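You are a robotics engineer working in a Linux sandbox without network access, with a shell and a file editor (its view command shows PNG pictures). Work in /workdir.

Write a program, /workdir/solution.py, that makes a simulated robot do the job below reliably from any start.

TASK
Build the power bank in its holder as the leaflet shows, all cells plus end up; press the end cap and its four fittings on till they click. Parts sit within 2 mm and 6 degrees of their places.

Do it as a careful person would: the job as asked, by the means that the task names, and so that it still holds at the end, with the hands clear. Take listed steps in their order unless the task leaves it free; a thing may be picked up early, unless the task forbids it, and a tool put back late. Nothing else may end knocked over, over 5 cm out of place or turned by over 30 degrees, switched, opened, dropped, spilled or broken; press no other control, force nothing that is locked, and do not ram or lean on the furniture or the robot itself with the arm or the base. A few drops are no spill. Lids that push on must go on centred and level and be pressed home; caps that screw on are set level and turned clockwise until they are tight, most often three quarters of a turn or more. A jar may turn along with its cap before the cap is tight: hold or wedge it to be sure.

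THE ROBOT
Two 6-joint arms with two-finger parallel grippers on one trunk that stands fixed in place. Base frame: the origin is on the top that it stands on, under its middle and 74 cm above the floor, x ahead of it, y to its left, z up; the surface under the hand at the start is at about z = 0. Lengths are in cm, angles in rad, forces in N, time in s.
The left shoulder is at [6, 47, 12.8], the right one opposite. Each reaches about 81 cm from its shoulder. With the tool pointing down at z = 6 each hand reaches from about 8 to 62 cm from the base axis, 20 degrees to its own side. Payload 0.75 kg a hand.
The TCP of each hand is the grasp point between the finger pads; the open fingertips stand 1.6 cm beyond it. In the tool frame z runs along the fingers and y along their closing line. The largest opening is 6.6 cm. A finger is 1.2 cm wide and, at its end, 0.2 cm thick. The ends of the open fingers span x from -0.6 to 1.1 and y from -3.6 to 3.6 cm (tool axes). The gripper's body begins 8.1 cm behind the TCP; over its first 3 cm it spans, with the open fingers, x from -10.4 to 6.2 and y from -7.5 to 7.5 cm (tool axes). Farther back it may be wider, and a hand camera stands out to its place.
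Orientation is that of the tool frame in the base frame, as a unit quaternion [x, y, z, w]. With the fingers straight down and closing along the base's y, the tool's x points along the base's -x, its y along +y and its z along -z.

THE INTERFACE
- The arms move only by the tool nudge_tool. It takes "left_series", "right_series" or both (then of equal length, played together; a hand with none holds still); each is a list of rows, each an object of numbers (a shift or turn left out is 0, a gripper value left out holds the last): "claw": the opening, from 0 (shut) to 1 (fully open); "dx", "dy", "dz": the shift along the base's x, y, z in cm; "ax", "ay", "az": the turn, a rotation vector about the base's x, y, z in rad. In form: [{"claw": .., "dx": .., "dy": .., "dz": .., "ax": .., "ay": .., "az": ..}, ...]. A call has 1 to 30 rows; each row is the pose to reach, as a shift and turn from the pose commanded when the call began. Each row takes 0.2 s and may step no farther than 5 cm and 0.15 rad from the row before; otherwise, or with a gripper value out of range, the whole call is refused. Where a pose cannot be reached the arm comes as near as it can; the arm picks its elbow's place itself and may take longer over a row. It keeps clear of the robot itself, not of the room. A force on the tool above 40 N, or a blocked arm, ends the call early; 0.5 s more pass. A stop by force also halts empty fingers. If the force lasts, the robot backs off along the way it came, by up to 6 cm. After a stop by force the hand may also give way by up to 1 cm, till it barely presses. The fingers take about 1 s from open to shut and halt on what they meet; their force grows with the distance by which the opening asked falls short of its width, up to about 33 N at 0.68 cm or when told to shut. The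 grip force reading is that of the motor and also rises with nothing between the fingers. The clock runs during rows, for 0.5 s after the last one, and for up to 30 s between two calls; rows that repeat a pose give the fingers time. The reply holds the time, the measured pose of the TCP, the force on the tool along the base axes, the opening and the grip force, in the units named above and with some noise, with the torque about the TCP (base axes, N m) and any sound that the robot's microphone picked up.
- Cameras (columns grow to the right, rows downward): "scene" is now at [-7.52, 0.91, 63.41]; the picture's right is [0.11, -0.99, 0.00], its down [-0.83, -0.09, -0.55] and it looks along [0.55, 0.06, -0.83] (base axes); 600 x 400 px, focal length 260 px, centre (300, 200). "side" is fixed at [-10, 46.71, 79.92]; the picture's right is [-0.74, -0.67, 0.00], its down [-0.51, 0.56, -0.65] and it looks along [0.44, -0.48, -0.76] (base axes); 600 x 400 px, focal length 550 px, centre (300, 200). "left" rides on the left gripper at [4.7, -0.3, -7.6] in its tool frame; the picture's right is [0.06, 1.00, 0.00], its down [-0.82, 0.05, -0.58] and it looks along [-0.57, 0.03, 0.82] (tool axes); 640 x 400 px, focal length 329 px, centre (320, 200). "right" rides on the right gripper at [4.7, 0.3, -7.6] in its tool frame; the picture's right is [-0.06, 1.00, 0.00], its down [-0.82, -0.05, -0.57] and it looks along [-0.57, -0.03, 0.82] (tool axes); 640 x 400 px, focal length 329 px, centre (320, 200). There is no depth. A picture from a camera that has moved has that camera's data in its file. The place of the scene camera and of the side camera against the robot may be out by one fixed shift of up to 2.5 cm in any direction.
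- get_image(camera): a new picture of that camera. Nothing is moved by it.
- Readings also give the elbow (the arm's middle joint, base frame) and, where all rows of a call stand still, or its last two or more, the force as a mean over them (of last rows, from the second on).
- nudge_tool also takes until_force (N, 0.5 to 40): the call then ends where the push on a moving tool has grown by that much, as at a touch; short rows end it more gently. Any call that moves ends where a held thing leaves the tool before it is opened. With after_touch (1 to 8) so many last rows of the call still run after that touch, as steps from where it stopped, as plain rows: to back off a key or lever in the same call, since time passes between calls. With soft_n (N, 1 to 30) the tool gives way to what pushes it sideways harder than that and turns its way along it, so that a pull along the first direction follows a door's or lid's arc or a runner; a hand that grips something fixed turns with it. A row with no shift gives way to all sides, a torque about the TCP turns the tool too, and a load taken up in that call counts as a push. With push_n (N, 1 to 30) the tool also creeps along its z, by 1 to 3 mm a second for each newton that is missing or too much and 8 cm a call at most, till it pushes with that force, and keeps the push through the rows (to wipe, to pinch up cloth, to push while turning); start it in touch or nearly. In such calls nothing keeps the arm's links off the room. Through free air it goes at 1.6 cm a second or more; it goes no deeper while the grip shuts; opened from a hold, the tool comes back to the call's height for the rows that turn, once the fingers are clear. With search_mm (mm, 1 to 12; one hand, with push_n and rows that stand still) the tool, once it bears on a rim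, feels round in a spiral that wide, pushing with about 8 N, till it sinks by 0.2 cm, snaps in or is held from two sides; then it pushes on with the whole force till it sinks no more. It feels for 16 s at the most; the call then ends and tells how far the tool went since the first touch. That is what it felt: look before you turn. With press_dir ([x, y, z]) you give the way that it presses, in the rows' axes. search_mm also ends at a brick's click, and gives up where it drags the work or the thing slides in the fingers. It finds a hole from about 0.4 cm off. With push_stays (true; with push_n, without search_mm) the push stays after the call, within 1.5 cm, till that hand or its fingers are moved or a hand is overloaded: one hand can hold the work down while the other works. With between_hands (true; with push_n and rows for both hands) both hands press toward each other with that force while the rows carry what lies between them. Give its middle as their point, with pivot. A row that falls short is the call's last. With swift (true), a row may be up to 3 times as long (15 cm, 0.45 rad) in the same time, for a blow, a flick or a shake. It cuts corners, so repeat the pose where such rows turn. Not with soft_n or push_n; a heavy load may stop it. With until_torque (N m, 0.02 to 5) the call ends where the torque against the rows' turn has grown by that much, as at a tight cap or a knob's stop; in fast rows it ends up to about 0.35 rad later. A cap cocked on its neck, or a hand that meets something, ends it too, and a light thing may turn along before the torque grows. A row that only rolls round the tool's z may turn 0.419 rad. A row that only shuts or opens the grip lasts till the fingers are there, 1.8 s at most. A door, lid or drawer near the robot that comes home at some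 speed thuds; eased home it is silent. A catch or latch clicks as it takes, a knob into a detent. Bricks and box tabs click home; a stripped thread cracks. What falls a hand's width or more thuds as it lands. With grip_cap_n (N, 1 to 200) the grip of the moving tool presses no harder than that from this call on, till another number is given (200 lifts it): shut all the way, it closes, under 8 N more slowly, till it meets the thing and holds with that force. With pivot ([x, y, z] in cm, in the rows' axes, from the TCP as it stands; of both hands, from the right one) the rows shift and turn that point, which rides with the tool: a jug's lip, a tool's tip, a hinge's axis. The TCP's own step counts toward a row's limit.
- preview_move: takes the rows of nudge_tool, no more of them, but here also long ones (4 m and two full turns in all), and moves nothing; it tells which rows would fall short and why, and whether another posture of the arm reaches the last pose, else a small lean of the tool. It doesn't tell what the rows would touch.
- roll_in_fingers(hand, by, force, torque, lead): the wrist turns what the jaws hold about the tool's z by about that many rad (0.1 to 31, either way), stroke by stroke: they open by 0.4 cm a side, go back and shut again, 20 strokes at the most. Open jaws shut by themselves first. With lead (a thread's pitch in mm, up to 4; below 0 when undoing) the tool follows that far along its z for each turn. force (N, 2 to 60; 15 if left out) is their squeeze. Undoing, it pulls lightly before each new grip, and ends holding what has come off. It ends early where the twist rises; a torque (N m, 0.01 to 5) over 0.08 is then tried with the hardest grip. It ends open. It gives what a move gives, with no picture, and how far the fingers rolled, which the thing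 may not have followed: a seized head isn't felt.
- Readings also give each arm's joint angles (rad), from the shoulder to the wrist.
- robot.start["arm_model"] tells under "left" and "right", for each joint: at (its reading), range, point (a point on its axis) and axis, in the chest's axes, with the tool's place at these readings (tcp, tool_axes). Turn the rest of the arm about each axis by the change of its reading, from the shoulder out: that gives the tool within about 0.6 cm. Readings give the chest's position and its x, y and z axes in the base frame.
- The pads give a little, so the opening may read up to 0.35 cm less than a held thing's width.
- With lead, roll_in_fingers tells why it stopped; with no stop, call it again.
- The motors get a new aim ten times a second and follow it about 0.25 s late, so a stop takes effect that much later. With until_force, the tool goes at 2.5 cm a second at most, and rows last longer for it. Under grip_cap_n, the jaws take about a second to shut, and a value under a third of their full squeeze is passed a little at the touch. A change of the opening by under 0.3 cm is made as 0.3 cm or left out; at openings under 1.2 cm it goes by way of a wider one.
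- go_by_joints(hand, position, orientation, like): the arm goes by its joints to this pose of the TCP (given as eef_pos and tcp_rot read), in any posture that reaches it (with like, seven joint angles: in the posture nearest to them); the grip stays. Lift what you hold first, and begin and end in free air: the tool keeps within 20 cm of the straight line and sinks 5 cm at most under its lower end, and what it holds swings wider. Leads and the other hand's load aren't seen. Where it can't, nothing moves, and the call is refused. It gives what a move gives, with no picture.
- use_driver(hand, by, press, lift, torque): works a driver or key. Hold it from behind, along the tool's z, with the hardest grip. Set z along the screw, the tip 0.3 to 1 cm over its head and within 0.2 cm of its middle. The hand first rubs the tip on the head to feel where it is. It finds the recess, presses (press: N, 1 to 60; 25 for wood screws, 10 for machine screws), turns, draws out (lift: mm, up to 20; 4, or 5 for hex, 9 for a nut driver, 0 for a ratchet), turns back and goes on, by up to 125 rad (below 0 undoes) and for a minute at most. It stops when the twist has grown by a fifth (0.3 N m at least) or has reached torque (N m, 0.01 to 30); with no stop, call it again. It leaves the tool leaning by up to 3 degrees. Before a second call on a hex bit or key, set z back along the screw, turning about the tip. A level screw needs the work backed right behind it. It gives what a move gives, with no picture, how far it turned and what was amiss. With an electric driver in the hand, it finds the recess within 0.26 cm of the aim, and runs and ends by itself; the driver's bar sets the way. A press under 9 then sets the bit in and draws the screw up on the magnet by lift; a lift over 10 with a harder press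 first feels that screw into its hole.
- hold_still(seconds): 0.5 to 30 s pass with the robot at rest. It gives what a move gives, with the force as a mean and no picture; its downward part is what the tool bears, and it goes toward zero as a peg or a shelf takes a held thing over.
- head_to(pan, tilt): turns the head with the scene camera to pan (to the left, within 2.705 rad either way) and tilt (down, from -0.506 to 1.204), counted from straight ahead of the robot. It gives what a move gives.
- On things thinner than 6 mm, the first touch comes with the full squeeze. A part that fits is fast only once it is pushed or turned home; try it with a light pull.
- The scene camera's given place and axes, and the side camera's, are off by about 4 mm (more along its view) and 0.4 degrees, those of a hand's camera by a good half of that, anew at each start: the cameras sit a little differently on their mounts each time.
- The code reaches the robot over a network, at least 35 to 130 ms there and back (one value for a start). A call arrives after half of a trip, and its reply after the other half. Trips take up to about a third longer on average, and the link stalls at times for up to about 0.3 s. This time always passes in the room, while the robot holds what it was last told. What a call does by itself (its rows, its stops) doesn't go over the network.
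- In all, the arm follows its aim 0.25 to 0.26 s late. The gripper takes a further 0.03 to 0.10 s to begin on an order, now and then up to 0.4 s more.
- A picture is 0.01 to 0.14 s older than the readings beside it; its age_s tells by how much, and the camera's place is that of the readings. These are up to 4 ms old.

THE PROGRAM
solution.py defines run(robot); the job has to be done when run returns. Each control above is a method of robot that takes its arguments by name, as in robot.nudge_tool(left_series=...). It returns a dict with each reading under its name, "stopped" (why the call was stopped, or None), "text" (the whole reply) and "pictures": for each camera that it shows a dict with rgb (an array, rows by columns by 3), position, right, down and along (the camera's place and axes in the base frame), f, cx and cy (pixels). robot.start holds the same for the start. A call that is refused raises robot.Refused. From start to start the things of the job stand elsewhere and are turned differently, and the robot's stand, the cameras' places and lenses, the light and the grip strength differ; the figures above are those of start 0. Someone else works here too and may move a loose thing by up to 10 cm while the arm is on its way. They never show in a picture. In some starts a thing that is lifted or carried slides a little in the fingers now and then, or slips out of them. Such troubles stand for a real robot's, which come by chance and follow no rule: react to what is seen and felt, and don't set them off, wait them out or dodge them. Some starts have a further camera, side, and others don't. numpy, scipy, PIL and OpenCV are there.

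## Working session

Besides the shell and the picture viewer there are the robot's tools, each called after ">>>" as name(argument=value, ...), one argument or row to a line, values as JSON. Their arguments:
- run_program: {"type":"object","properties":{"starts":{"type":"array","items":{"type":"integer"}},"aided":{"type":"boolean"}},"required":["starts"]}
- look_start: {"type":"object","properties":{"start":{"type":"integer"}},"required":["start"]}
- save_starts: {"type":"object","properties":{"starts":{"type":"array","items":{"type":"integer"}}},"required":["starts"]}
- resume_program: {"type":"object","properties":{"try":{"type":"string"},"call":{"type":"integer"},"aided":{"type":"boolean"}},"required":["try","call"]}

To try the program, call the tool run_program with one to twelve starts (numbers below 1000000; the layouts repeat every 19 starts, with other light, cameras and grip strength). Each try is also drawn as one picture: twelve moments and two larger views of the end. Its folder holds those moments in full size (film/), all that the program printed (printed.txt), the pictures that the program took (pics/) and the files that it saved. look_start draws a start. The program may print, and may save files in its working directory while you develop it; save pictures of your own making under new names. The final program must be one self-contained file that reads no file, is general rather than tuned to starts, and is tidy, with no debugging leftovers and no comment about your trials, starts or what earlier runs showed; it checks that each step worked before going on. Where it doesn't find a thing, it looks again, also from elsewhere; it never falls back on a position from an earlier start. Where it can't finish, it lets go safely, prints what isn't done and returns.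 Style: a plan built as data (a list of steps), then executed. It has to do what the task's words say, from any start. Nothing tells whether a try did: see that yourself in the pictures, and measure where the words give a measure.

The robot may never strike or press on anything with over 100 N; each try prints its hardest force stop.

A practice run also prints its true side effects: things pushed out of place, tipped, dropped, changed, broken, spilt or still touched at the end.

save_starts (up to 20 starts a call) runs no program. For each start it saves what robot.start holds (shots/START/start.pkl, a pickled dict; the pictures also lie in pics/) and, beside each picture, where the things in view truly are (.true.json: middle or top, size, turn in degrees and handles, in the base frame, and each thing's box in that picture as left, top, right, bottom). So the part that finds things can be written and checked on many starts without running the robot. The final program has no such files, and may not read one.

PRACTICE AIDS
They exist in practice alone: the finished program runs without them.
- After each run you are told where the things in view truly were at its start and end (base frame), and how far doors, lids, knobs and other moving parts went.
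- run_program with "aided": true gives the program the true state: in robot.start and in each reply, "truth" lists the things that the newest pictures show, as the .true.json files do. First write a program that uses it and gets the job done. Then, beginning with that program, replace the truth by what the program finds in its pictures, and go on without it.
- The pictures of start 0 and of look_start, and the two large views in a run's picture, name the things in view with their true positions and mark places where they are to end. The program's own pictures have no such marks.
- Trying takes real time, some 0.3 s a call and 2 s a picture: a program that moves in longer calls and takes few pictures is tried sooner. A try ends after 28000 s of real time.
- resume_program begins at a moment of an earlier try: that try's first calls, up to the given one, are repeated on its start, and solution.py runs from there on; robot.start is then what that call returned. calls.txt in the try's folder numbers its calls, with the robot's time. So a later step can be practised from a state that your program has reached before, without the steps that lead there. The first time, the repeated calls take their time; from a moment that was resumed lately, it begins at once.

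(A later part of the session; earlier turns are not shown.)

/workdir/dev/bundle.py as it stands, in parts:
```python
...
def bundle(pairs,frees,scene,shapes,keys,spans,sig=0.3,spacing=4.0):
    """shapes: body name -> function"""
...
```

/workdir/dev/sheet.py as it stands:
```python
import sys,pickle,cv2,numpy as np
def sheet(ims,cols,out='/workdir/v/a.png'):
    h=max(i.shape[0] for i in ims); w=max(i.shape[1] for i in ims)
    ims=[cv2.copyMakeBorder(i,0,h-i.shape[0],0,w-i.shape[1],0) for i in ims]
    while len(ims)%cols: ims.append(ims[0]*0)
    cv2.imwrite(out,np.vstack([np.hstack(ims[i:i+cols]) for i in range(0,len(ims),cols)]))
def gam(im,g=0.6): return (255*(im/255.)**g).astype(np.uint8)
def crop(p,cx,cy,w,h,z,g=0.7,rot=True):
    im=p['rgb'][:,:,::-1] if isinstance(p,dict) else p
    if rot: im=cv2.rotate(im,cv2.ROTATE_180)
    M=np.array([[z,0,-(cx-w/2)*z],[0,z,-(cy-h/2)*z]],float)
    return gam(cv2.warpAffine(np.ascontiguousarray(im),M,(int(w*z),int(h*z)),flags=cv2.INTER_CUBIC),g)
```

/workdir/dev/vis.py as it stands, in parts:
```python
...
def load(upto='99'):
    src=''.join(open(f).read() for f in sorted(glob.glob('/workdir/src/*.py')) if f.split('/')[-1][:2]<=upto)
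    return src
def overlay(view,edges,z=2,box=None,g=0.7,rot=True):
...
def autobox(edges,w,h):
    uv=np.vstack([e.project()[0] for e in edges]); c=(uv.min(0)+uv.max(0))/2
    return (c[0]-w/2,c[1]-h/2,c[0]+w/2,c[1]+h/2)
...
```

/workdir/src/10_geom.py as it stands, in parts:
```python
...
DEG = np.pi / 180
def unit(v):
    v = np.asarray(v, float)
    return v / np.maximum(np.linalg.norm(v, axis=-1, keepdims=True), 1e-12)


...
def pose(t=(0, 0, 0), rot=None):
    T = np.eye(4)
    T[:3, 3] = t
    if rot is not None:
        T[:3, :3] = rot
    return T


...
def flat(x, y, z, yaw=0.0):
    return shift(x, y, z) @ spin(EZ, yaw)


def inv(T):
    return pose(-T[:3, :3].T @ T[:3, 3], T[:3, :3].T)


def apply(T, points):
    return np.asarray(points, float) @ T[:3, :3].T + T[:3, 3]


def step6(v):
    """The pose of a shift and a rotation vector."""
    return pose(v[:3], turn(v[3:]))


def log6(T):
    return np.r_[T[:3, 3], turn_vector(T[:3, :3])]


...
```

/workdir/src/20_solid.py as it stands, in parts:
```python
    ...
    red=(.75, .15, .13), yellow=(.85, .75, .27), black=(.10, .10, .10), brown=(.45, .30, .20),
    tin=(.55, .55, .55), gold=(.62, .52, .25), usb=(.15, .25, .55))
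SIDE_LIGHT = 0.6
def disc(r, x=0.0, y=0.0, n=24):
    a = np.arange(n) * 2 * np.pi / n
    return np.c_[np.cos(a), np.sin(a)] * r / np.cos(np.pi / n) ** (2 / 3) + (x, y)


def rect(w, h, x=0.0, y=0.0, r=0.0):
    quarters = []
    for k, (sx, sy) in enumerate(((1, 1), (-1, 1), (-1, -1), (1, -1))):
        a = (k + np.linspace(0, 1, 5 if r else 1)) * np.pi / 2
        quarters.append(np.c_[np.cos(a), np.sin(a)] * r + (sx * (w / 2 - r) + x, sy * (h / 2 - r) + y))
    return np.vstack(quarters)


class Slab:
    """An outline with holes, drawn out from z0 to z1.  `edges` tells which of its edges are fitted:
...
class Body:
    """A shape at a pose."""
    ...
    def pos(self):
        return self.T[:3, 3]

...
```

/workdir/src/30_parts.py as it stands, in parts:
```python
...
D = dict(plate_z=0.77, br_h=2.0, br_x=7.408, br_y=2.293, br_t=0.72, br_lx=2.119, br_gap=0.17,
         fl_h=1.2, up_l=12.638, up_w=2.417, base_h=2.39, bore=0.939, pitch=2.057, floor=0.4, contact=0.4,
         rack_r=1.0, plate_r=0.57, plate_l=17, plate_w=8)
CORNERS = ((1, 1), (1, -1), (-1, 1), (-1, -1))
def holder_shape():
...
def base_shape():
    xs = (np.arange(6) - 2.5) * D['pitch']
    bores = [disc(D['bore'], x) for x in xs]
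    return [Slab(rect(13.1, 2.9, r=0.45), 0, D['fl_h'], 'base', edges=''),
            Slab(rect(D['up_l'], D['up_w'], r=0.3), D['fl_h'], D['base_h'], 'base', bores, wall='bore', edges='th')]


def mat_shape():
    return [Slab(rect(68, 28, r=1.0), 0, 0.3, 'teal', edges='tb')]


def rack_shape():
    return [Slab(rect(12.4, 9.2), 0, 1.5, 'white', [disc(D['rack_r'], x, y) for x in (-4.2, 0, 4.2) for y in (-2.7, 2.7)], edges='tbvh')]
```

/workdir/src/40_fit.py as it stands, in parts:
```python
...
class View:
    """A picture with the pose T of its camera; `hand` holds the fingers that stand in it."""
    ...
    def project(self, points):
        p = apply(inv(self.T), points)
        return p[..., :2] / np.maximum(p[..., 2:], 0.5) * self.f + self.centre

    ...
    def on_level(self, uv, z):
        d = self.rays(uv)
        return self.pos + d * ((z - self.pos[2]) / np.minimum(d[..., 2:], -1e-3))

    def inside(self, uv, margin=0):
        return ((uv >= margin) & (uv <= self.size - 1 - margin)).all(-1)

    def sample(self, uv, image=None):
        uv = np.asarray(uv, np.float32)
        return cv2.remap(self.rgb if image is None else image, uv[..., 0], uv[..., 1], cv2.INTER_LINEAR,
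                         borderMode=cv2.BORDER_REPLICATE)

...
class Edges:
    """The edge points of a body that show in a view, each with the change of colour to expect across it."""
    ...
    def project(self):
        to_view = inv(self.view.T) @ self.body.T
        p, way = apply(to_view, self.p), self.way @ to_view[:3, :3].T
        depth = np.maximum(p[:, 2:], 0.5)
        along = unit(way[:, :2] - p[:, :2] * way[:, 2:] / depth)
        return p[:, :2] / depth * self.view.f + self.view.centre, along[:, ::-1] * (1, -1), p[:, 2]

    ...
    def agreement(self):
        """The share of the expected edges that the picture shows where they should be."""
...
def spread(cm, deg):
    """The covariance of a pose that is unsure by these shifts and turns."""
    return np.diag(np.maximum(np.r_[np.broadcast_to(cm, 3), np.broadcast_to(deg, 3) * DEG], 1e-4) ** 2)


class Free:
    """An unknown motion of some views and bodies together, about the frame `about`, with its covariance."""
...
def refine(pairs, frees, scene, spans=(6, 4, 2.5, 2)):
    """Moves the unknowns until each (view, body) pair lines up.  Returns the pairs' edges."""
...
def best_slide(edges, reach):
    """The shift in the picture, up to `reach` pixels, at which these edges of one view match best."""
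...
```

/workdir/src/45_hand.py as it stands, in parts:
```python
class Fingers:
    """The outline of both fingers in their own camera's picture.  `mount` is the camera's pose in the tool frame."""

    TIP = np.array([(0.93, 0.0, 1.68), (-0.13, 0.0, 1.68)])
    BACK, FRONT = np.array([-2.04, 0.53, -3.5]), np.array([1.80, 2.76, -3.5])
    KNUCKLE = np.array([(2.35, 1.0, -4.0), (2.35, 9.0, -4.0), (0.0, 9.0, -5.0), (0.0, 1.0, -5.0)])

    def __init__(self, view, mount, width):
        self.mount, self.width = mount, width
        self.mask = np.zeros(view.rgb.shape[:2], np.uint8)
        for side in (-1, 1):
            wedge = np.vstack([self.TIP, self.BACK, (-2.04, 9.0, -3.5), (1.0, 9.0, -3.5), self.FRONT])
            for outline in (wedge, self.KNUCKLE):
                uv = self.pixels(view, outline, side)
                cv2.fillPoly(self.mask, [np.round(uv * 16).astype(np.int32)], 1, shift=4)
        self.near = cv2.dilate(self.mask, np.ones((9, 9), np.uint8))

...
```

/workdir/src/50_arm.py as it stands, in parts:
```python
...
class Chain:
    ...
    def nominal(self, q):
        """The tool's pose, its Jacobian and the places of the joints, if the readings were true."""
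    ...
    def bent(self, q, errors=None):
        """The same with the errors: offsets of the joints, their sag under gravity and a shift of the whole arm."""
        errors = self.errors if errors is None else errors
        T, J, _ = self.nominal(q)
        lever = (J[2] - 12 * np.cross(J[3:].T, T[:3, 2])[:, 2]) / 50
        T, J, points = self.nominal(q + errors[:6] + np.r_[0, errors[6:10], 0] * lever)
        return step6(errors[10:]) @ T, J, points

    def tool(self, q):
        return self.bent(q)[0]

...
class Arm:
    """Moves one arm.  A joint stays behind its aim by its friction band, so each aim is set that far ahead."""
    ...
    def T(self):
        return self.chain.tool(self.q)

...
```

>>> run_program(
  starts=[2,1],
  aided=true,
)

```text
start 2: the program ran to its end; ended at 568 s after 269 calls; force stops 1, the hardest at 40 N; side effects: none; picture: runs/014_start2/film.png
truly, at the start (base frame, cm): purple cell middle [26.6, 20.2, 3.9], turned -90.0 degrees; purple cell middle [18.2, 15.3, 0.9], turned 89.0 degrees; purple cell middle [19.5, 6.9, 3.3], turned 161.0 degrees; purple cell middle [49.2, 21.9, 3.6], turned -107.0 degrees; purple cell middle [32.0, 16.0, 3.9], turned -90.0 degrees; purple cell middle [32.0, 11.8, 3.9], turned -90.0 degrees; orange cell spacer middle [25.2, 25.6, 1.0], turned 8.0 degrees; contact strip middle [45.8, 23.5, 1.1], turned -92.0 degrees; green charge board middle [39.8, 7.5, 1.4], turned -88.0 degrees; charge gauge middle [45.8, 7.5, 1.3], turned -90.0 degrees; blue aluminium sleeve middle [44.0, -9.6, 3.8], turned -89.0 degrees; white end cap middle [37.8, -21.5, 1.5], turned -90.0 degrees; rubber port cover middle [13.9, -23.9, 0.6], turned 63.0 degrees; rubber port cover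 middle [26.2, -19.2, 0.9], turned -81.0 degrees; red power button middle [27.4, -26.2, 0.9], turned 174.0 degrees; yellow torch lens middle [19.2, -12.9, 0.6], turned 11.0 degrees
truly, at the end (base frame, cm): purple cell middle [26.6, 20.2, 3.9], turned -90.0 degrees; purple cell middle [18.2, 15.3, 0.9], turned 89.0 degrees; purple cell middle [19.5, 6.9, 3.3], turned 161.0 degrees; purple cell middle [49.2, 21.9, 3.6], turned -107.0 degrees; purple cell middle [32.0, 16.0, 3.9], turned -90.0 degrees; purple cell middle [32.0, 11.8, 3.9], turned -90.0 degrees; orange cell spacer middle [25.2, 25.6, 1.0], turned 8.0 degrees; contact strip middle [45.8, 23.5, 1.1], turned -92.0 degrees; green charge board middle [39.8, 7.5, 1.4], turned -88.0 degrees; charge gauge middle [45.8, 7.5, 1.3], turned -90.0 degrees; blue aluminium sleeve middle [44.0, -9.6, 3.8], turned -89.0 degrees; white end cap middle [37.8, -21.5, 1.5], turned -90.0 degrees; rubber port cover middle [13.9, -23.9, 0.6], turned 63.0 degrees; rubber port cover middle [26.2, -19.2, 0.9], turned -81.0 degrees; red power button middle [27.4, -26.2, 0.9], turned 174.0 degrees; yellow torch lens middle [19.2, -12.9, 0.6], turned 11.0 degrees
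skip holder -63.35692354109813 0
skip cell 45.0 20
skip cell 0.0 5
skip cell -90.0 5
skip end cap 45.0 35
skip red 45.0 35
skip cover 45.0 35
skip board 0.0 5
skip board 90.0 5
skip board -45.0 20

start 1: the program ran to its end; ended at 603 s after 275 calls; force stops 0; side effects: none; picture: runs/014_start1/film.png
truly, at the start (base frame, cm): purple cell middle [14.9, 21.8, 3.3], turned 129.0 degrees; purple cell middle [18.1, 19.8, 0.9], turned 99.0 degrees; purple cell middle [26.6, 16.8, 3.9], turned -90.0 degrees; purple cell middle [43.8, 41.5, 0.9], turned -4.0 degrees; purple cell middle [32.0, 21.0, 3.9], turned -90.0 degrees; purple cell middle [32.0, 16.8, 3.9], turned -90.0 degrees; orange cell spacer middle [33.5, 37.1, 1.0], turned -36.0 degrees; contact strip middle [45.8, 28.5, 1.1], turned -92.0 degrees; green charge board middle [39.8, 12.5, 1.4], turned -88.0 degrees; charge gauge middle [45.8, 12.5, 1.3], turned -90.0 degrees; blue aluminium sleeve middle [44.6, -12.7, 3.8], turned -115.0 degrees; white end cap middle [37.8, -16.5, 1.5], turned -90.0 degrees; rubber port cover middle [22.0, -9.3, 0.9], turned -102.0 degrees; rubber port cover middle [26.3, -17.3, 0.9], turned 107.0 degrees; red power button middle [20.8, -17.8, 0.6], turned -90.0 degrees; yellow torch lens middle [21.1, 9.7, 0.6], turned -138.0 degrees
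truly, at the end (base frame, cm): purple cell middle [14.9, 21.8, 3.3], turned 129.0 degrees; purple cell middle [18.1, 19.8, 0.9], turned 99.0 degrees; purple cell middle [26.6, 16.8, 3.9], turned -90.0 degrees; purple cell middle [43.8, 41.5, 0.9], turned -4.0 degrees; purple cell middle [32.0, 21.0, 3.9], turned -90.0 degrees; purple cell middle [32.0, 16.8, 3.9], turned -90.0 degrees; orange cell spacer middle [33.5, 37.1, 1.0], turned -36.0 degrees; contact strip middle [45.8, 28.5, 1.1], turned -92.0 degrees; green charge board middle [39.8, 12.5, 1.4], turned -88.0 degrees; charge gauge middle [45.8, 12.5, 1.3], turned -90.0 degrees; blue aluminium sleeve middle [44.6, -12.7, 3.8], turned -115.0 degrees; white end cap middle [37.8, -16.5, 1.5], turned -90.0 degrees; rubber port cover middle [22.0, -9.3, 0.9], turned -102.0 degrees; rubber port cover middle [26.3, -17.3, 0.9], turned 107.0 degrees; red power button middle [20.8, -17.8, 0.6], turned -90.0 degrees; yellow torch lens middle [21.1, 9.7, 0.6], turned -138.0 degrees
skip holder 149.2856099501688 -10
skip holder 64.28560995016879 0
skip yellow 0.0 5
skip yellow 45.0 35
skip yellow -45.0 20
skip cover 45.0 35
skip board 0.0 5
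skip board 90.0 5
skip board -45.0 20
```

```bash
cd /workdir; grep -n -i -B1 -A1 "stop" runs/014_start2/calls.txt | head; cat > /tmp/a.py <<'E'
import sys; sys.path.insert(0,'/workdir/dev')
from sheet import *
for s in (2,1):
    P=pickle.load(open(f'runs/014_start{s}/log.pkl','rb'))['pics']
    print(s,' '.join(f"{i}{p['cam'][0]}:{p['tag']}" for i,p in enumerate(P)))
ims=[crop(P[i],320,200,640,400,1.1,0.6) for i in (-2,-1)]
sheet(ims,2)
E
python3 /tmp/a.py
```

```text
2 0l:holder 1l:holder 2l:holder 3l:holder 4l:holder 5l:holder 6l:holder 7l:spacer 8l:spacer 9l:spacer 10l:spacer 11l:strip 12l:strip 13l:strip 14l:strip 15l:board 16l:board 17l:board 18l:board 19l:gauge 20l:gauge 21l:gauge 22l:cell 23l:cell 24l:cell 25l:cell 26l:cell 27l:cell 28l:cell 29l:cell 30l:cell 31l:cell 32l:cell 33l:cell 34l:cell 35r:holder 36r:holder 37r:holder 38r:holder 39r:holder 40r:holder 41r:holder 42r:holder 43r:end cap 44r:end cap 45r:end cap 46r:sleeve 47r:sleeve 48r:sleeve 49r:sleeve 50r:red 51r:red 52r:red 53r:yellow 54r:yellow 55r:yellow 56r:yellow 57r:cover 58r:cover 59r:cover 60r:cover 61r:cover 62r:cover 63r:cover 64r:board 65l:gripper 66l:pole
1 0l:holder 1l:holder 2l:holder 3l:holder 4l:holder 5l:holder 6l:holder 7l:holder 8l:spacer 9l:spacer 10l:spacer 11l:spacer 12l:strip 13l:strip 14l:strip 15l:strip 16l:board 17l:board 18l:board 19l:board 20l:gauge 21l:gauge 22l:gauge 23l:gauge 24l:cell 25l:cell 26l:cell 27l:cell 28l:cell 29l:cell 30l:cell 31l:cell 32l:cell 33l:cell 34l:cell 35l:cell 36l:cell 37l:cell 38l:cell 39l:cell 40r:holder 41r:holder 42r:holder 43r:holder 44r:holder 45r:holder 46r:end cap 47r:end cap 48r:end cap 49r:end cap 50r:sleeve 51r:sleeve 52r:sleeve 53r:sleeve 54r:red 55r:red 56r:red 57r:red 58r:yellow 59r:cover 60r:cover 61r:cover 62r:cover 63r:cover 64r:cover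 65r:cover 66r:board 67l:gripper 68l:pole
```

View /workdir/v/a.png

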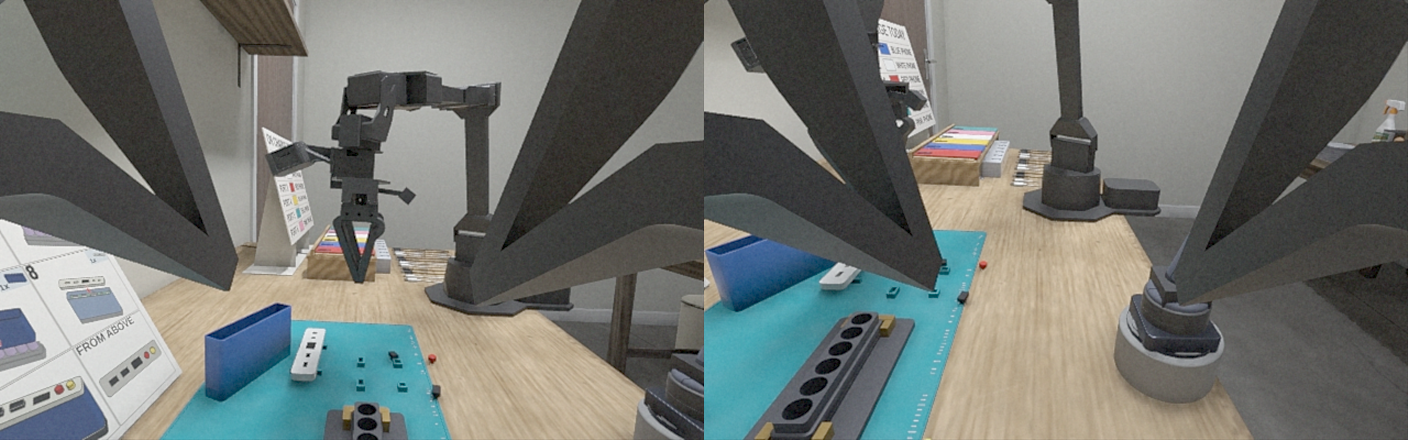

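```bash
cd /workdir; cat > dev/cal4.py <<'E'
from vis import *
exec(load('50'))
exec(open('/workdir/dev/bundle.py').read())
Y=-np.pi/2
def scene0(hx=30.3,hy=-1.5):
    return [Body('holder',holder_shape(),flat(hx,hy,.3,Y)),Body('base',base_shape(),flat(hx,hy,1.1,Y)),Body('mat',mat_shape(),flat(hx+5.5,hy,0,Y)),Body('rack',rack_shape(),flat(hx-1,hy+17.5,.3,Y))]
class Set:
    def __init__(s,path):
        d=pickle.load(open(path+'/log.pkl','rb')); s.P=d['pics']; s.things=d['things']; s.start=d['start']
        c=[t for t in s.things if 'end cap' in t['name']][0]['centre']; s.S=scene0(c[0]-7.5,c[1]+20)
        s.arms={h:Arm(s,h) for h in ('left','right')}; s.mount={}
        for h in s.arms:
            M=[log6(inv(s.arms[h].chain.nominal(p['q'])[0])@View(p).T) for p in s.P if p['cam']==h]; s.mount[h]=step6(np.mean(M,0))
    def view(s,i):
        p=s.P[i]; h=p['cam']; v=View(p,s.arms[h].chain.tool(p['q'])@s.mount[h]); v.p=p; v.hand=Fingers(v,s.mount[h],p['read'][h+'_width']); return v
    def calibrate(s,h,verbose=True):
        ch=s.arms[h].chain; M0=s.mount[h]; obs=[]
        sig=np.r_[ch.UNSURE,[.25]*3,[.3*DEG]*3]; x=np.zeros(len(sig)); n=len(ch.UNSURE)
        for i,p in enumerate(s.P):
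            if p['cam']!=h or p['tag']!='holder': continue
            v=s.view(i); e=[Edges(v,b,s.S) for b in s.S[:2]]
            sl,sc=best_slide([k for k in e if len(k)],40); v.T=v.T@step6(np.array([0,0,0,sl[1]/v.f,-sl[0]/v.f,0]))
            f=Free([v],v.T,spread(1,3)); e=refine([(v,b) for b in s.S[:2]],[f],s.S,(10,8,6,4,3,2))
            obs.append((p['q'],v.T,np.linalg.inv(np.linalg.cholesky(f.cov+spread(.008,.03)))))
            def res(x): return np.r_[np.concatenate([L@log6(inv(T)@ch.bent(q,x[:n])[0]@M0@step6(x[n:])) for q,T,L in obs]),x/sig]
            o=least_squares(res,x,x_scale=sig,loss='soft_l1',f_scale=2); x=o.x; ch.errors=x[:n]; s.mount[h]=M0@step6(x[n:])
            if verbose: print(i,sl,round(sc,2),[round(k.agreement(),2) for k in e])
        if verbose:
            print(o.fun[:-len(sig)].reshape(-1,6).std(0),'joint',x[:6]/DEG,'sag',x[6:10]/DEG,'base',x[10:13],x[13:16]/DEG,'mount',x[16:19],x[19:]/DEG)
            print('sd',(np.sqrt(np.diag(np.linalg.inv(o.jac.T@o.jac)))/sig))
def sets():
    try: return pickle.load(open('/workdir/dev/sets.pkl','rb'))
    except FileNotFoundError: pass
def get(n):
    s=Set(f'/workdir/runs/014_start{n}'); c=sets()[n]
    for h in s.arms: s.arms[h].chain.errors,s.mount[h]=c[h]
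    return s
if __name__=='__main__':
    C={}
    for n in (2,1):
        s=Set(f'runs/014_start{n}')
        for h in s.arms:
            t=time.time(); s.calibrate(h); print(time.time()-t)
        C[n]={h:(s.arms[h].chain.errors,s.mount[h]) for h in s.arms}
    pickle.dump(C,open('dev/sets.pkl','wb'))
E
python3 dev/cal4.py
```

```text
0 [-13.    6.5] 0.4 [0.98, 0.79]
1 [-2.5 -2.5] 0.75 [0.92, 0.77]
2 [ 2. -1.] 0.76 [0.97, 0.64]
3 [0.5 0.5] 0.82 [0.96, 0.78]
4 [ 0.5 -1. ] 0.85 [0.94, 0.96]
5 [0.5 0.5] 0.89 [0.97, 0.94]
6 [0.5 0.5] 0.96 [0.96, 1.0]
[0.5  0.44 0.95 0.51 0.86 0.38] joint [ 0.32  0.6   0.06 -2.09  1.02 -0.44] sag [ 0.14  0.29  0.2  -0.05] base [ 0.22 -0.25 -0.06] [ 0.07 -0.3  -0.14] mount [-0.02 -0.01  0.35] [-0.14 -0.15 -0.1 ]
sd [0.14 0.19 0.15 0.02 0.05 0.14 0.29 0.83 0.94 0.87 0.59 0.21 0.48 0.72 0.4  0.86 0.12 0.16 0.2  0.21 0.6  0.84]
2.0180604457855225
35 [ 3.5 -8.5] 0.29 [0.89, 0.79]
36 [-1.   0.5] 0.74 [0.93, 0.86]
37 [ 0.5 -1. ] 0.77 [0.94, 0.71]
38 [0.5 0.5] 0.78 [0.95, 0.7]
39 [ 0.5 -1. ] 0.82 [0.95, 0.95]
40 [0.5 2. ] 0.86 [0.97, 0.96]
41 [0.5 0.5] 0.94 [0.97, 0.99]
42 [0.5 0.5] 0.77 [0.92, 0.64]
[0.57 0.27 0.38 0.36 0.5  0.66] joint [ 1.54  0.34  0.3  -4.48 -1.59 -0.01] sag [-0.08  0.42  0.23 -0.14] base [-0.33  0.31 -0.15] [-0.   -0.45 -0.11] mount [ 0.07 -0.06 -0.17] [-0.2   0.01 -0.01]
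sd [0.15 0.2  0.14 0.02 0.04 0.14 0.28 0.75 0.96 0.88 0.6  0.21 0.46 0.71 0.4  0.86 0.12 0.13 0.18 0.2  0.58 0.81]
2.2445993423461914
0 [-7.   0.5] 0.53 [0.95, 0.8]
1 [-1.  2.] 0.64 [0.92, 0.83]
2 [0.5 0.5] 0.74 [0.96, 0.67]
3 [0.5 0.5] 0.77 [0.94, 0.72]
4 [0.5 0.5] 0.76 [0.91, 0.98]
5 [-1.   0.5] 0.85 [0.97, 0.97]
6 [0.5 0.5] 0.91 [0.97, 0.99]
7 [-1.   0.5] 0.89 [0.97, 0.71]
[0.61 0.31 0.65 0.75 0.38 0.78] joint [ 0.6   0.08  0.12 -1.75  0.04  0.32] sag [-0.2   0.18  0.43 -0.28] base [ 0.07 -0.12 -0.03] [-0.13 -0.25 -0.06] mount [ 0.02 -0.03 -0.1 ] [-0.21  0.13  0.08]
sd [0.14 0.2  0.14 0.02 0.04 0.14 0.29 0.74 1.01 0.89 0.57 0.21 0.45 0.69 0.42 0.84 0.12 0.13 0.18 0.2  0.6  0.83]
2.026820659637451
40 [-10. -22.] 0.37 [0.89, 0.79]
41 [-2.5  0.5] 0.75 [0.94, 0.91]
42 [ 0.5 -1. ] 0.72 [0.92, 0.68]
43 [ 0.5 -1. ] 0.85 [0.98, 0.99]
44 [-1.   0.5] 0.9 [0.99, 0.99]
45 [0.5 0.5] 0.89 [0.98, 0.98]
[0.47 0.22 1.14 0.6  0.65 0.47] joint [ 0.58 -0.02  0.   -0.79 -2.62  2.91] sag [ 0.07  0.26  0.08 -0.06] base [-0.74  0.03  0.19] [ 0.21  0.25 -0.32] mount [ 0.14  0.09 -0.51] [-0.32 -0.24 -0.13]
sd [0.17 0.2  0.17 0.02 0.07 0.16 0.33 0.91 0.97 0.92 0.72 0.3  0.54 0.8  0.46 0.98 0.16 0.24 0.3  0.28 0.64 0.87]
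1.6216909885406494
```

```bash
cd /workdir; cat > dev/fing2.py <<'E'
from cal4 import *
SS=[(get(n),h) for n in (2,1) for h in ('left','right')]
def scan(v,q,n,span):
    s=np.arange(-span-2,span+2.1,.25); line=q[:,None]+n[:,None]*s[:,None]; asd=n[:,None,::-1]*(1,-1)
    pr=sum(v.sample(line+asd*k) for k in (-2,-1,0,1,2)).mean(2)/5
    g=gaussian_filter1d(pr,3,axis=1,order=1)*4; g[:,np.abs(s)>span]=0
    i=g.argmax(1); return q+n*s[i,None],g.max(1)
X0=np.array([[.93,0,1.68],[-.13,0,1.68],[-2.04,.53,-3.5],[1.8,2.76,-3.5]])
def unpack(x):
    X=X0+x[:12].reshape(4,3); X[2:,2]=-3.5; X[1,1:]=X[0,1:]; return X
def proj(X,w,side,M,v):
    p=apply(inv(M),(X+(0,w/2,0))*(1,side,1)); return p[:,:2]/p[:,2:]*v.f+v.centre
views=[[s.view(i) for i,p in enumerate(s.P) if p['cam']==h and p['tag']=='holder'] for s,h in SS]
x=np.zeros(12+6*4)
for span in (14,8,4,2.5,2.5):
    obs=[];X=unpack(x)
    for k,(s,h) in enumerate(SS):
        M=step6(x[12+6*k:18+6*k])@s.mount[h]
        for v in views[k]:
            w=v.p['read'][h+'_width']
            for side in (-1,1):
                uv=proj(X,w,side,M,v)
                for a,b,ts in ((0,3,np.linspace(.04,.4,8)),(0,1,np.array([.25,.5,.75])),(1,2,np.linspace(.05,.6,8))):
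                    q=uv[a]+ts[:,None]*(uv[b]-uv[a]); n=unit((uv[b]-uv[a])[::-1]*(1,-1))
                    if n@(uv.mean(0)-q[0])>0: n=-n
                    q2,g=scan(v,q,np.tile(n,(len(q),1)),span); ok=(g>0.03)&v.inside(q,6)
                    if ok.any(): obs.append((k,w,side,a,b,q2[ok],v))
    def res(x):
        X=unpack(x); r=[]; Ms=[step6(x[12+6*k:18+6*k])@s.mount[h] for k,(s,h) in enumerate(SS)]
        for k,w,side,a,b,q,v in obs:
            uv=proj(X,w,side,Ms[k],v); r.append((q-uv[a])@unit((uv[b]-uv[a])[::-1]*(1,-1)))
        return np.r_[np.concatenate(r),x[:12]*.5,x[12:]/np.tile([.1,.1,.1,.003,.003,.003],4)]
    o=least_squares(res,x,loss='cauchy',f_scale=span/4,x_scale=np.r_[[1]*12,np.tile([.1,.1,.1,.003,.003,.003],4)]); x=o.x
print(np.median(np.abs(o.fun)),unpack(x).round(3).tolist()); print(x[12:].reshape(4,6)*[1,1,1,57,57,57]); print([v[0].f for v in views])
E
time python3 dev/fing2.py
```

```text
0.014006047245198546 [[0.941, -0.006, 1.456], [-0.106, -0.006, 1.456], [-1.877, 0.489, -3.5], [1.819, 2.588, -3.5]]
[[-0.   -0.01  0.03 -0.18  0.08 -0.23]
 [-0.01 -0.01  0.02  0.1  -0.03  0.42]
 [ 0.   -0.   -0.01 -0.1  -0.01 -0.25]
 [ 0.    0.   -0.08  0.13 -0.02  0.04]]
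[329.0, 329.0, 329.0, 329.0]
real	0m4.760s
user	0m6.505s
sys	0m0.575s
```

```bash
cd /workdir; python3 - <<'E'
s=open('/workdir/src/45_hand.py').read()
s=s.replace("[(0.93, 0.0, 1.68), (-0.13, 0.0, 1.68)]","[(0.94, 0.0, 1.46), (-0.11, 0.0, 1.46)]").replace("np.array([-2.04, 0.53, -3.5]), np.array([1.80, 2.76, -3.5])","np.array([-1.88, 0.49, -3.5]), np.array([1.82, 2.59, -3.5])").replace("(-2.04, 9.0, -3.5)","(-1.88, 9.0, -3.5)")
open('/workdir/src/45_hand.py','w').write(s)
E
cat > /tmp/a.py <<'E'
import sys; sys.path.insert(0,'/workdir/dev')
from cal4 import *
s=get(2); ims=[]
def near(v,n):
    C=np.array([t['centre'] for t in s.things if n in t['name']]); uv=v.project(C); k=np.linalg.norm(uv-(320,120),axis=1).argmin(); return uv[k]
for i in (19,20,21,50,51,52,53,54,55,57,58,59,60,61,62):
    v=s.view(i); u=near(v,v.p['tag']); ims.append(crop(v.p,639-u[0],399-u[1],76,60,4,0.55))
for i in (26,27,28,29,30):
    v=s.view(i); u=near(v,'cell'); ims.append(crop(v.p,639-u[0],399-u[1],190,150,1.6,0.7))
sheet(ims,5)
E
python3 /tmp/a.py
```

```text
(no output)
```

View /workdir/v/a.png

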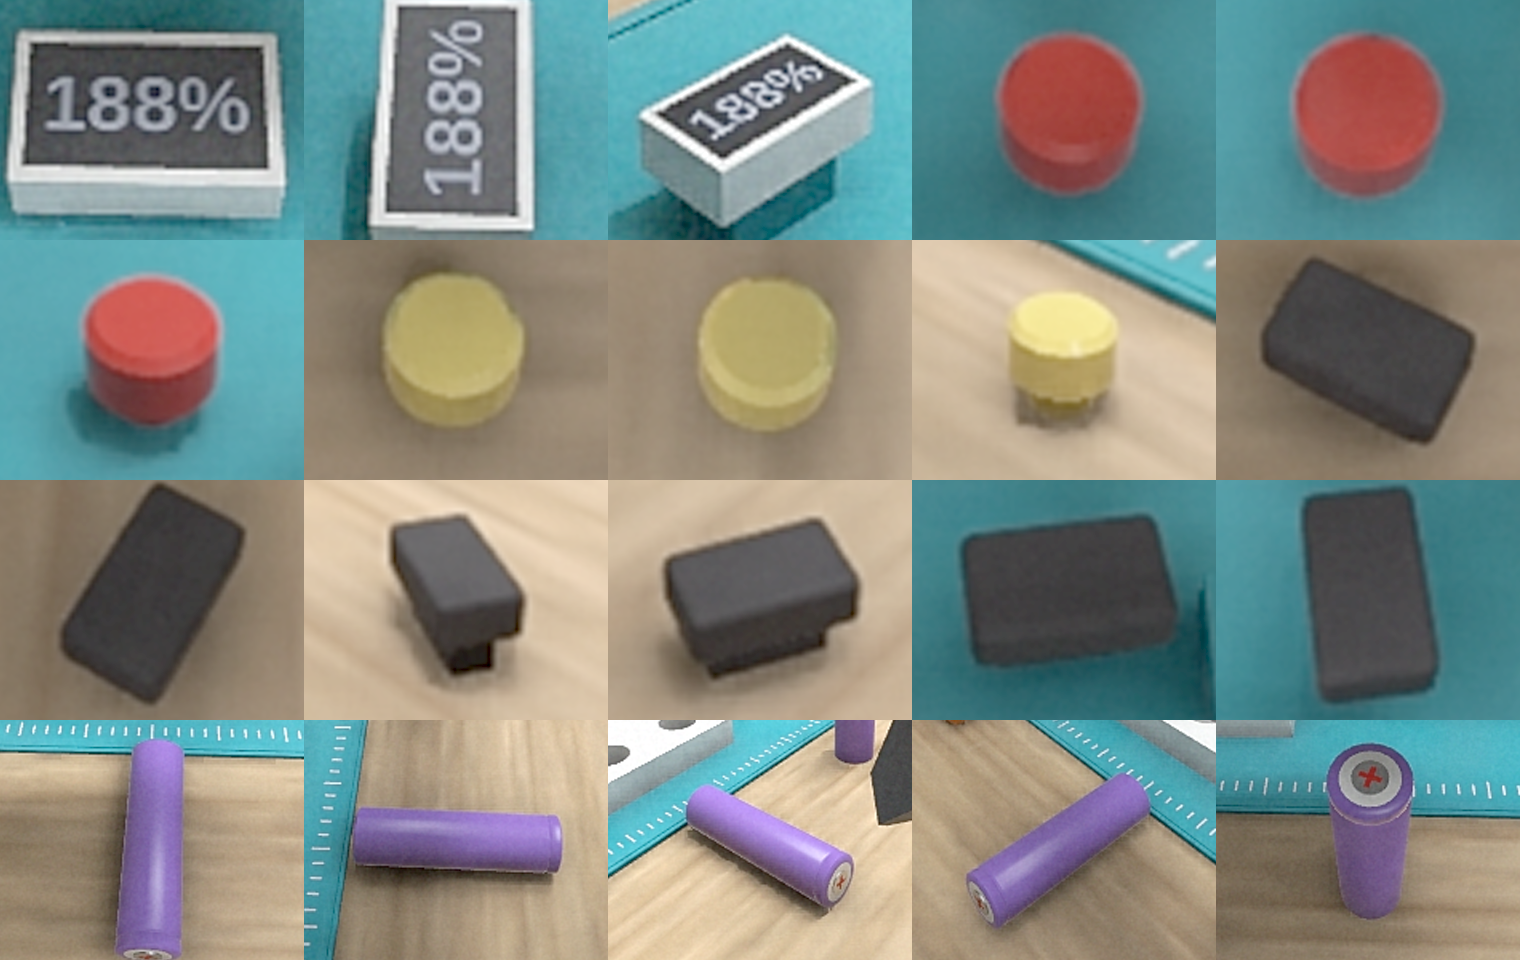

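```bash
cd /workdir; cat >> src/30_parts.py <<'E'


D.update(c_r=0.92, c_z0=0.04, c_z1=6.45, c_ring=0.68, c_but=0.38, c_top=6.5,
         s_l=12.6, s_w=2.4, s_h=0.8, s_hole=0.42, s_pitch=2.05, s_gx=6.3, s_gy=1.2, s_top=1.4, s_led=1.1,
         t_l=11.2, t_w=1.1, t_h=0.27, t_tw=0.8, t_tl=11.0, t_top=0.3,
         b_l=11.8, b_w=2.0, b_h=0.16, b_u1=-4.38, b_u2=-1.98, b_ul=1.45, b_uw=0.72, b_uh=0.8, b_fx=0.8, b_fl=2.26, b_fw=1.46, b_fh=0.4,
         b_sx=3.3, b_sw=0.62, b_sh=0.5, b_lx=5.0, b_lr=0.25, b_lh=0.75,
         g_l=2.0, g_w=1.2, g_h=0.6, g_fl=1.8, g_fw=1.02,
         v_l=13.1, v_w=2.9, v_h=7.1, v_t=0.16, v_r=0.45,
         k_l=13.1, k_w=2.9, k_z=0.45, k_h=1.0, k_r=0.45, k_u1=-4.38, k_u2=-1.98, k_ul=1.24, k_uw=0.54, k_wx=0.8, k_wl=2.1, k_ww=1.2,
         k_bx=3.28, k_br=0.32, k_lx=4.98, k_lr=0.37,
         r_r=0.6, r_z=0.5, r_h=1.15, r_s=0.28, y_r=0.6, y_z=0.5, y_h=1.15, y_s=0.33,
         p_l=1.7, p_w=1.0, p_z=0.5, p_h=1.07, p_r=0.12, p_sl=1.15, p_sw=0.45)


def decal(outline, z, colour, layer=1):
    return Slab(outline, z - 0.01, z + 0.002 * layer, colour, edges='t')


def cell_shape():
    return [Slab(disc(D['c_r']), D['c_z0'], D['c_z1'], 'purple'),
            Slab(disc(D['c_ring']), D['c_z1'], D['c_top'], 'white', edges='t'), decal(disc(D['c_but']), D['c_top'], 'grey')]


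def spacer_shape():
    holes = [disc(D['s_hole'], (k - 2.5) * D['s_pitch']) for k in range(6)]
    slabs = [Slab(rect(D['s_l'], D['s_w'], r=0.25), 0, D['s_h'] - 0.15, 'orange', [rect(12.0, 1.9)], edges='bv'),
             Slab(rect(D['s_l'], D['s_w'], r=0.25), D['s_h'] - 0.15, D['s_h'], 'orange', holes, edges='th')]
    x, y = D['s_gx'], D['s_gy']
    for sx, sy in CORNERS:
        ell = np.array([(x, 0.4), (x, y), (x - 0.9, y), (x - 0.9, y - 0.15), (x - 0.3, y - 0.15), (x - 0.3, 0.4)])
        slabs.append(Slab((ell * (sx, sy))[::sx * sy], D['s_h'], D['s_top'], 'orange', edges='tv'))
        slabs.append(Slab(rect(1.5, 0.35, 5.1 * sx, 0.85 * sy), D['s_h'], D['s_led'], 'orange', edges=''))
    return slabs


def strip_shape():
    return [Slab(rect(D['t_l'], D['t_w']), 0, D['t_h'], 'brown'), Slab(rect(D['t_tl'], D['t_tw']), D['t_h'], D['t_top'], 'tin', edges='')] + [
        decal(disc(0.19, (k - 2.5) * 2.05, n=12), D['t_top'], 'gold') for k in range(6)]


def board_shape():
    h = D['b_h']
    return [Slab(rect(D['b_l'], D['b_w'], r=0.12), 0, h, 'green', edges='tb'),
            *[Slab(rect(D['b_ul'], D['b_uw'], D[k]), h, D['b_uh'], 'tin', side='green', edges='t') for k in ('b_u1', 'b_u2')],
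            Slab(rect(D['b_fl'], D['b_fw'], D['b_fx']), h, D['b_fh'], 'black', [rect(D['b_fl'] - 0.16, D['b_fw'] - 0.16, D['b_fx'])]),
            Slab(rect(D['b_sw'], D['b_sw'], D['b_sx']), h, D['b_sh'], 'tin', side='green', edges='t'),
            Slab(disc(D['b_lr'], D['b_lx'], n=12), h, D['b_lh'], 'white')]


def gauge_shape():
    return [Slab(rect(D['g_l'], D['g_w']), 0, D['g_h'], 'white'), decal(rect(D['g_fl'], D['g_fw']), D['g_h'], 'base')]


def sleeve_shape():
    t = D['v_t']
    return [Slab(rect(D['v_l'], D['v_w'], r=D['v_r']), 0, D['v_h'], 'blue', [rect(D['v_l'] - 2 * t, D['v_w'] - 2 * t, r=0.3)], wall='navy')]


def cap_shape():
    holes = [rect(D['k_ul'], D['k_uw'], D[k]) for k in ('k_u1', 'k_u2')] + [disc(D['k_br'], D['k_bx'], n=16), disc(D['k_lr'], D['k_lx'], n=16)]
    return [Slab(rect(D['k_l'], D['k_w'], r=D['k_r']), D['k_z'], D['k_h'], 'white', edges='tbv'),
            *[decal(hole, D['k_h'], 'base') for hole in holes],
            decal(rect(D['k_wl'], D['k_ww'], D['k_wx']), D['k_h'], 'black'),
            Slab(rect(12.6, 2.4), 0, D['k_z'], 'grey', edges='')]


def knob_shape(c, colour):
    return [Slab(disc(D[c + '_r']), D[c + '_z'], D[c + '_h'], colour), Slab(disc(D[c + '_s'], n=12), 0, D[c + '_z'], colour, edges='bv')]


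def cover_shape():
    return [Slab(rect(D['p_l'], D['p_w'], r=D['p_r']), D['p_z'], D['p_h'], 'black'), Slab(rect(D['p_sl'], D['p_sw']), 0, D['p_z'], 'black', edges='bv')]
E
sed -i "s/usb=(.15, .25, .55))/navy=(.06, .12, .30))/" src/20_solid.py
cat > dev/cal5.py <<'E'
from cal4 import *
SH={'spacer':(spacer_shape,'s_'),'strip':(strip_shape,'t_'),'board':(board_shape,'b_'),'gauge':(gauge_shape,'g_'),'sleeve':(sleeve_shape,'v_'),'end cap':(cap_shape,'k_'),
    'red':(lambda:knob_shape('r','red'),'r_'),'yellow':(lambda:knob_shape('y','yellow'),'y_'),'cover':(cover_shape,'p_'),'cell':(cell_shape,'c_')}
def slide(v,b,s,ground=True):
    c=apply(b.T,(0,0,b.slabs[0].z1)); b.T=pose(v.on_level(v.project(c)+s,c[2])-c)@b.T
def gather(name,SS):
    pairs=[];frees=[]
    for s in SS:
        for t in s.things:
            if name not in t['name'] or t.get('tilt',0)>20: continue
            b=Body(name,SH[name][0](),flat(*t['centre'][:2],t['centre'][2]-t['size'][2]/2,t['yaw']*DEG))
            if name=='cell' and abs(t['centre'][2]-3.9)<.1: continue
            V=[s.view(i) for i,p in enumerate(s.P) if p['tag']==name]
            V=[v for v in V if np.linalg.norm(v.project(b.pos)-(320,120))<90]
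            if name=='board': V=[v for v in V if v.p['cam']=='left']
            if not V: continue
            for v in V: v.S=s.S
            e=Edges(V[0],b,s.S); sl,sc=best_slide([e],20); slide(V[0],b,sl)
            rnd=name in('cell','red','yellow')
            f=[Free([b],b.T,spread(.3,(.3,.3,0 if rnd else 2)))]+[Free([v],v.T,spread(.015,.05)) for v in V]
            e=refine([(v,b) for v in V],f,s.S,(8,6,4,3,2,2))
            pairs+=[(v,b) for v in V]; frees+=f
    return pairs,frees
if __name__=='__main__':
    SS=[get(2),get(1)]; ims=[]
    for name in sys.argv[1].split(','):
        pairs,frees=gather(name,SS)
        keys=[k for k in D if k.startswith(SH[name][1]) and k not in ('b_h','g_h','k_h','t_top','c_top','s_led','t_tl','t_tw')]
        bundle(pairs,frees,lambda v:v.S,{name:SH[name][0]},keys,(4,3,3,2.5,2,2,2),0.15,2.5)
        print('   z',[round(b.pos[2],2) for b in {b for v,b in pairs}],[round(Edges(v,b,v.S).agreement(),2) for v,b in pairs])
        for v,b in pairs[:int(sys.argv[2])]:
            e=[Edges(v,b,v.S)]; z=float(sys.argv[3]); ims.append(overlay(v,e,z,autobox(e,500/z,380/z)))
    sheet(ims,3)
E
python3 dev/cal5.py "spacer,strip,board,end cap,sleeve" 3 1.5
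```

```text
median err 0.151 s_l=12.637(0.018) s_w=2.440(0.004) s_h=0.820(0.008) s_hole=0.402(0.003) s_pitch=2.062(0.003) s_gx=6.228(0.009) s_gy=1.181(0.006) s_top=1.362(0.012)
   z [np.float64(0.39), np.float64(0.38)] [0.99, 0.91, 0.92, 0.96, 0.94, 0.79, 0.83, 0.86]
median err 0.169 t_l=11.224(0.012) t_w=1.110(0.004) t_h=0.228(0.006)
   z [np.float64(1.03), np.float64(1.09)] [1.0, 0.81, 0.98, 0.99, 0.95, 0.78, 0.77, 0.99]
median err 0.307 b_l=11.833(0.014) b_w=2.025(0.005) b_u1=-4.425(0.010) b_u2=-2.013(0.009) b_ul=1.454(0.010) b_uw=0.726(0.007) b_uh=0.805(0.008) b_fx=0.802(0.007) b_fl=2.257(0.008) b_fw=1.464(0.007) b_fh=0.395(0.007) b_sx=3.313(0.010) b_sw=0.614(0.011) b_sh=0.494(0.012) b_lx=5.051(0.011) b_lr=0.204(0.006) b_lh=0.746(0.020)
   z [np.float64(1.02), np.float64(1.01)] [0.96, 0.65, 0.73, 0.79, 0.93, 0.68, 0.73, 0.78]
median err 0.1 k_l=13.188(0.014) k_w=2.941(0.005) k_z=0.154(0.007) k_r=0.520(0.014) k_u1=-4.421(0.009) k_u2=-2.005(0.008) k_ul=1.273(0.010) k_uw=0.565(0.007) k_wx=0.813(0.007) k_wl=2.181(0.009) k_ww=1.278(0.007) k_bx=3.304(0.009) k_br=0.347(0.005) k_lx=5.005(0.012) k_lr=0.395(0.007)
   z [np.float64(1.09), np.float64(1.03)] [1.0, 0.99, 0.99, 1.0, 0.99, 1.0, 0.97]
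median err 0.171 v_l=13.161(0.014) v_w=2.882(0.004) v_h=7.099(0.014) v_t=0.173(0.002) v_r=0.474(0.010)
   z [np.float64(0.28), np.float64(0.28)] [0.94, 0.92, 0.93, 0.97, 0.81, 0.72, 0.91]
```

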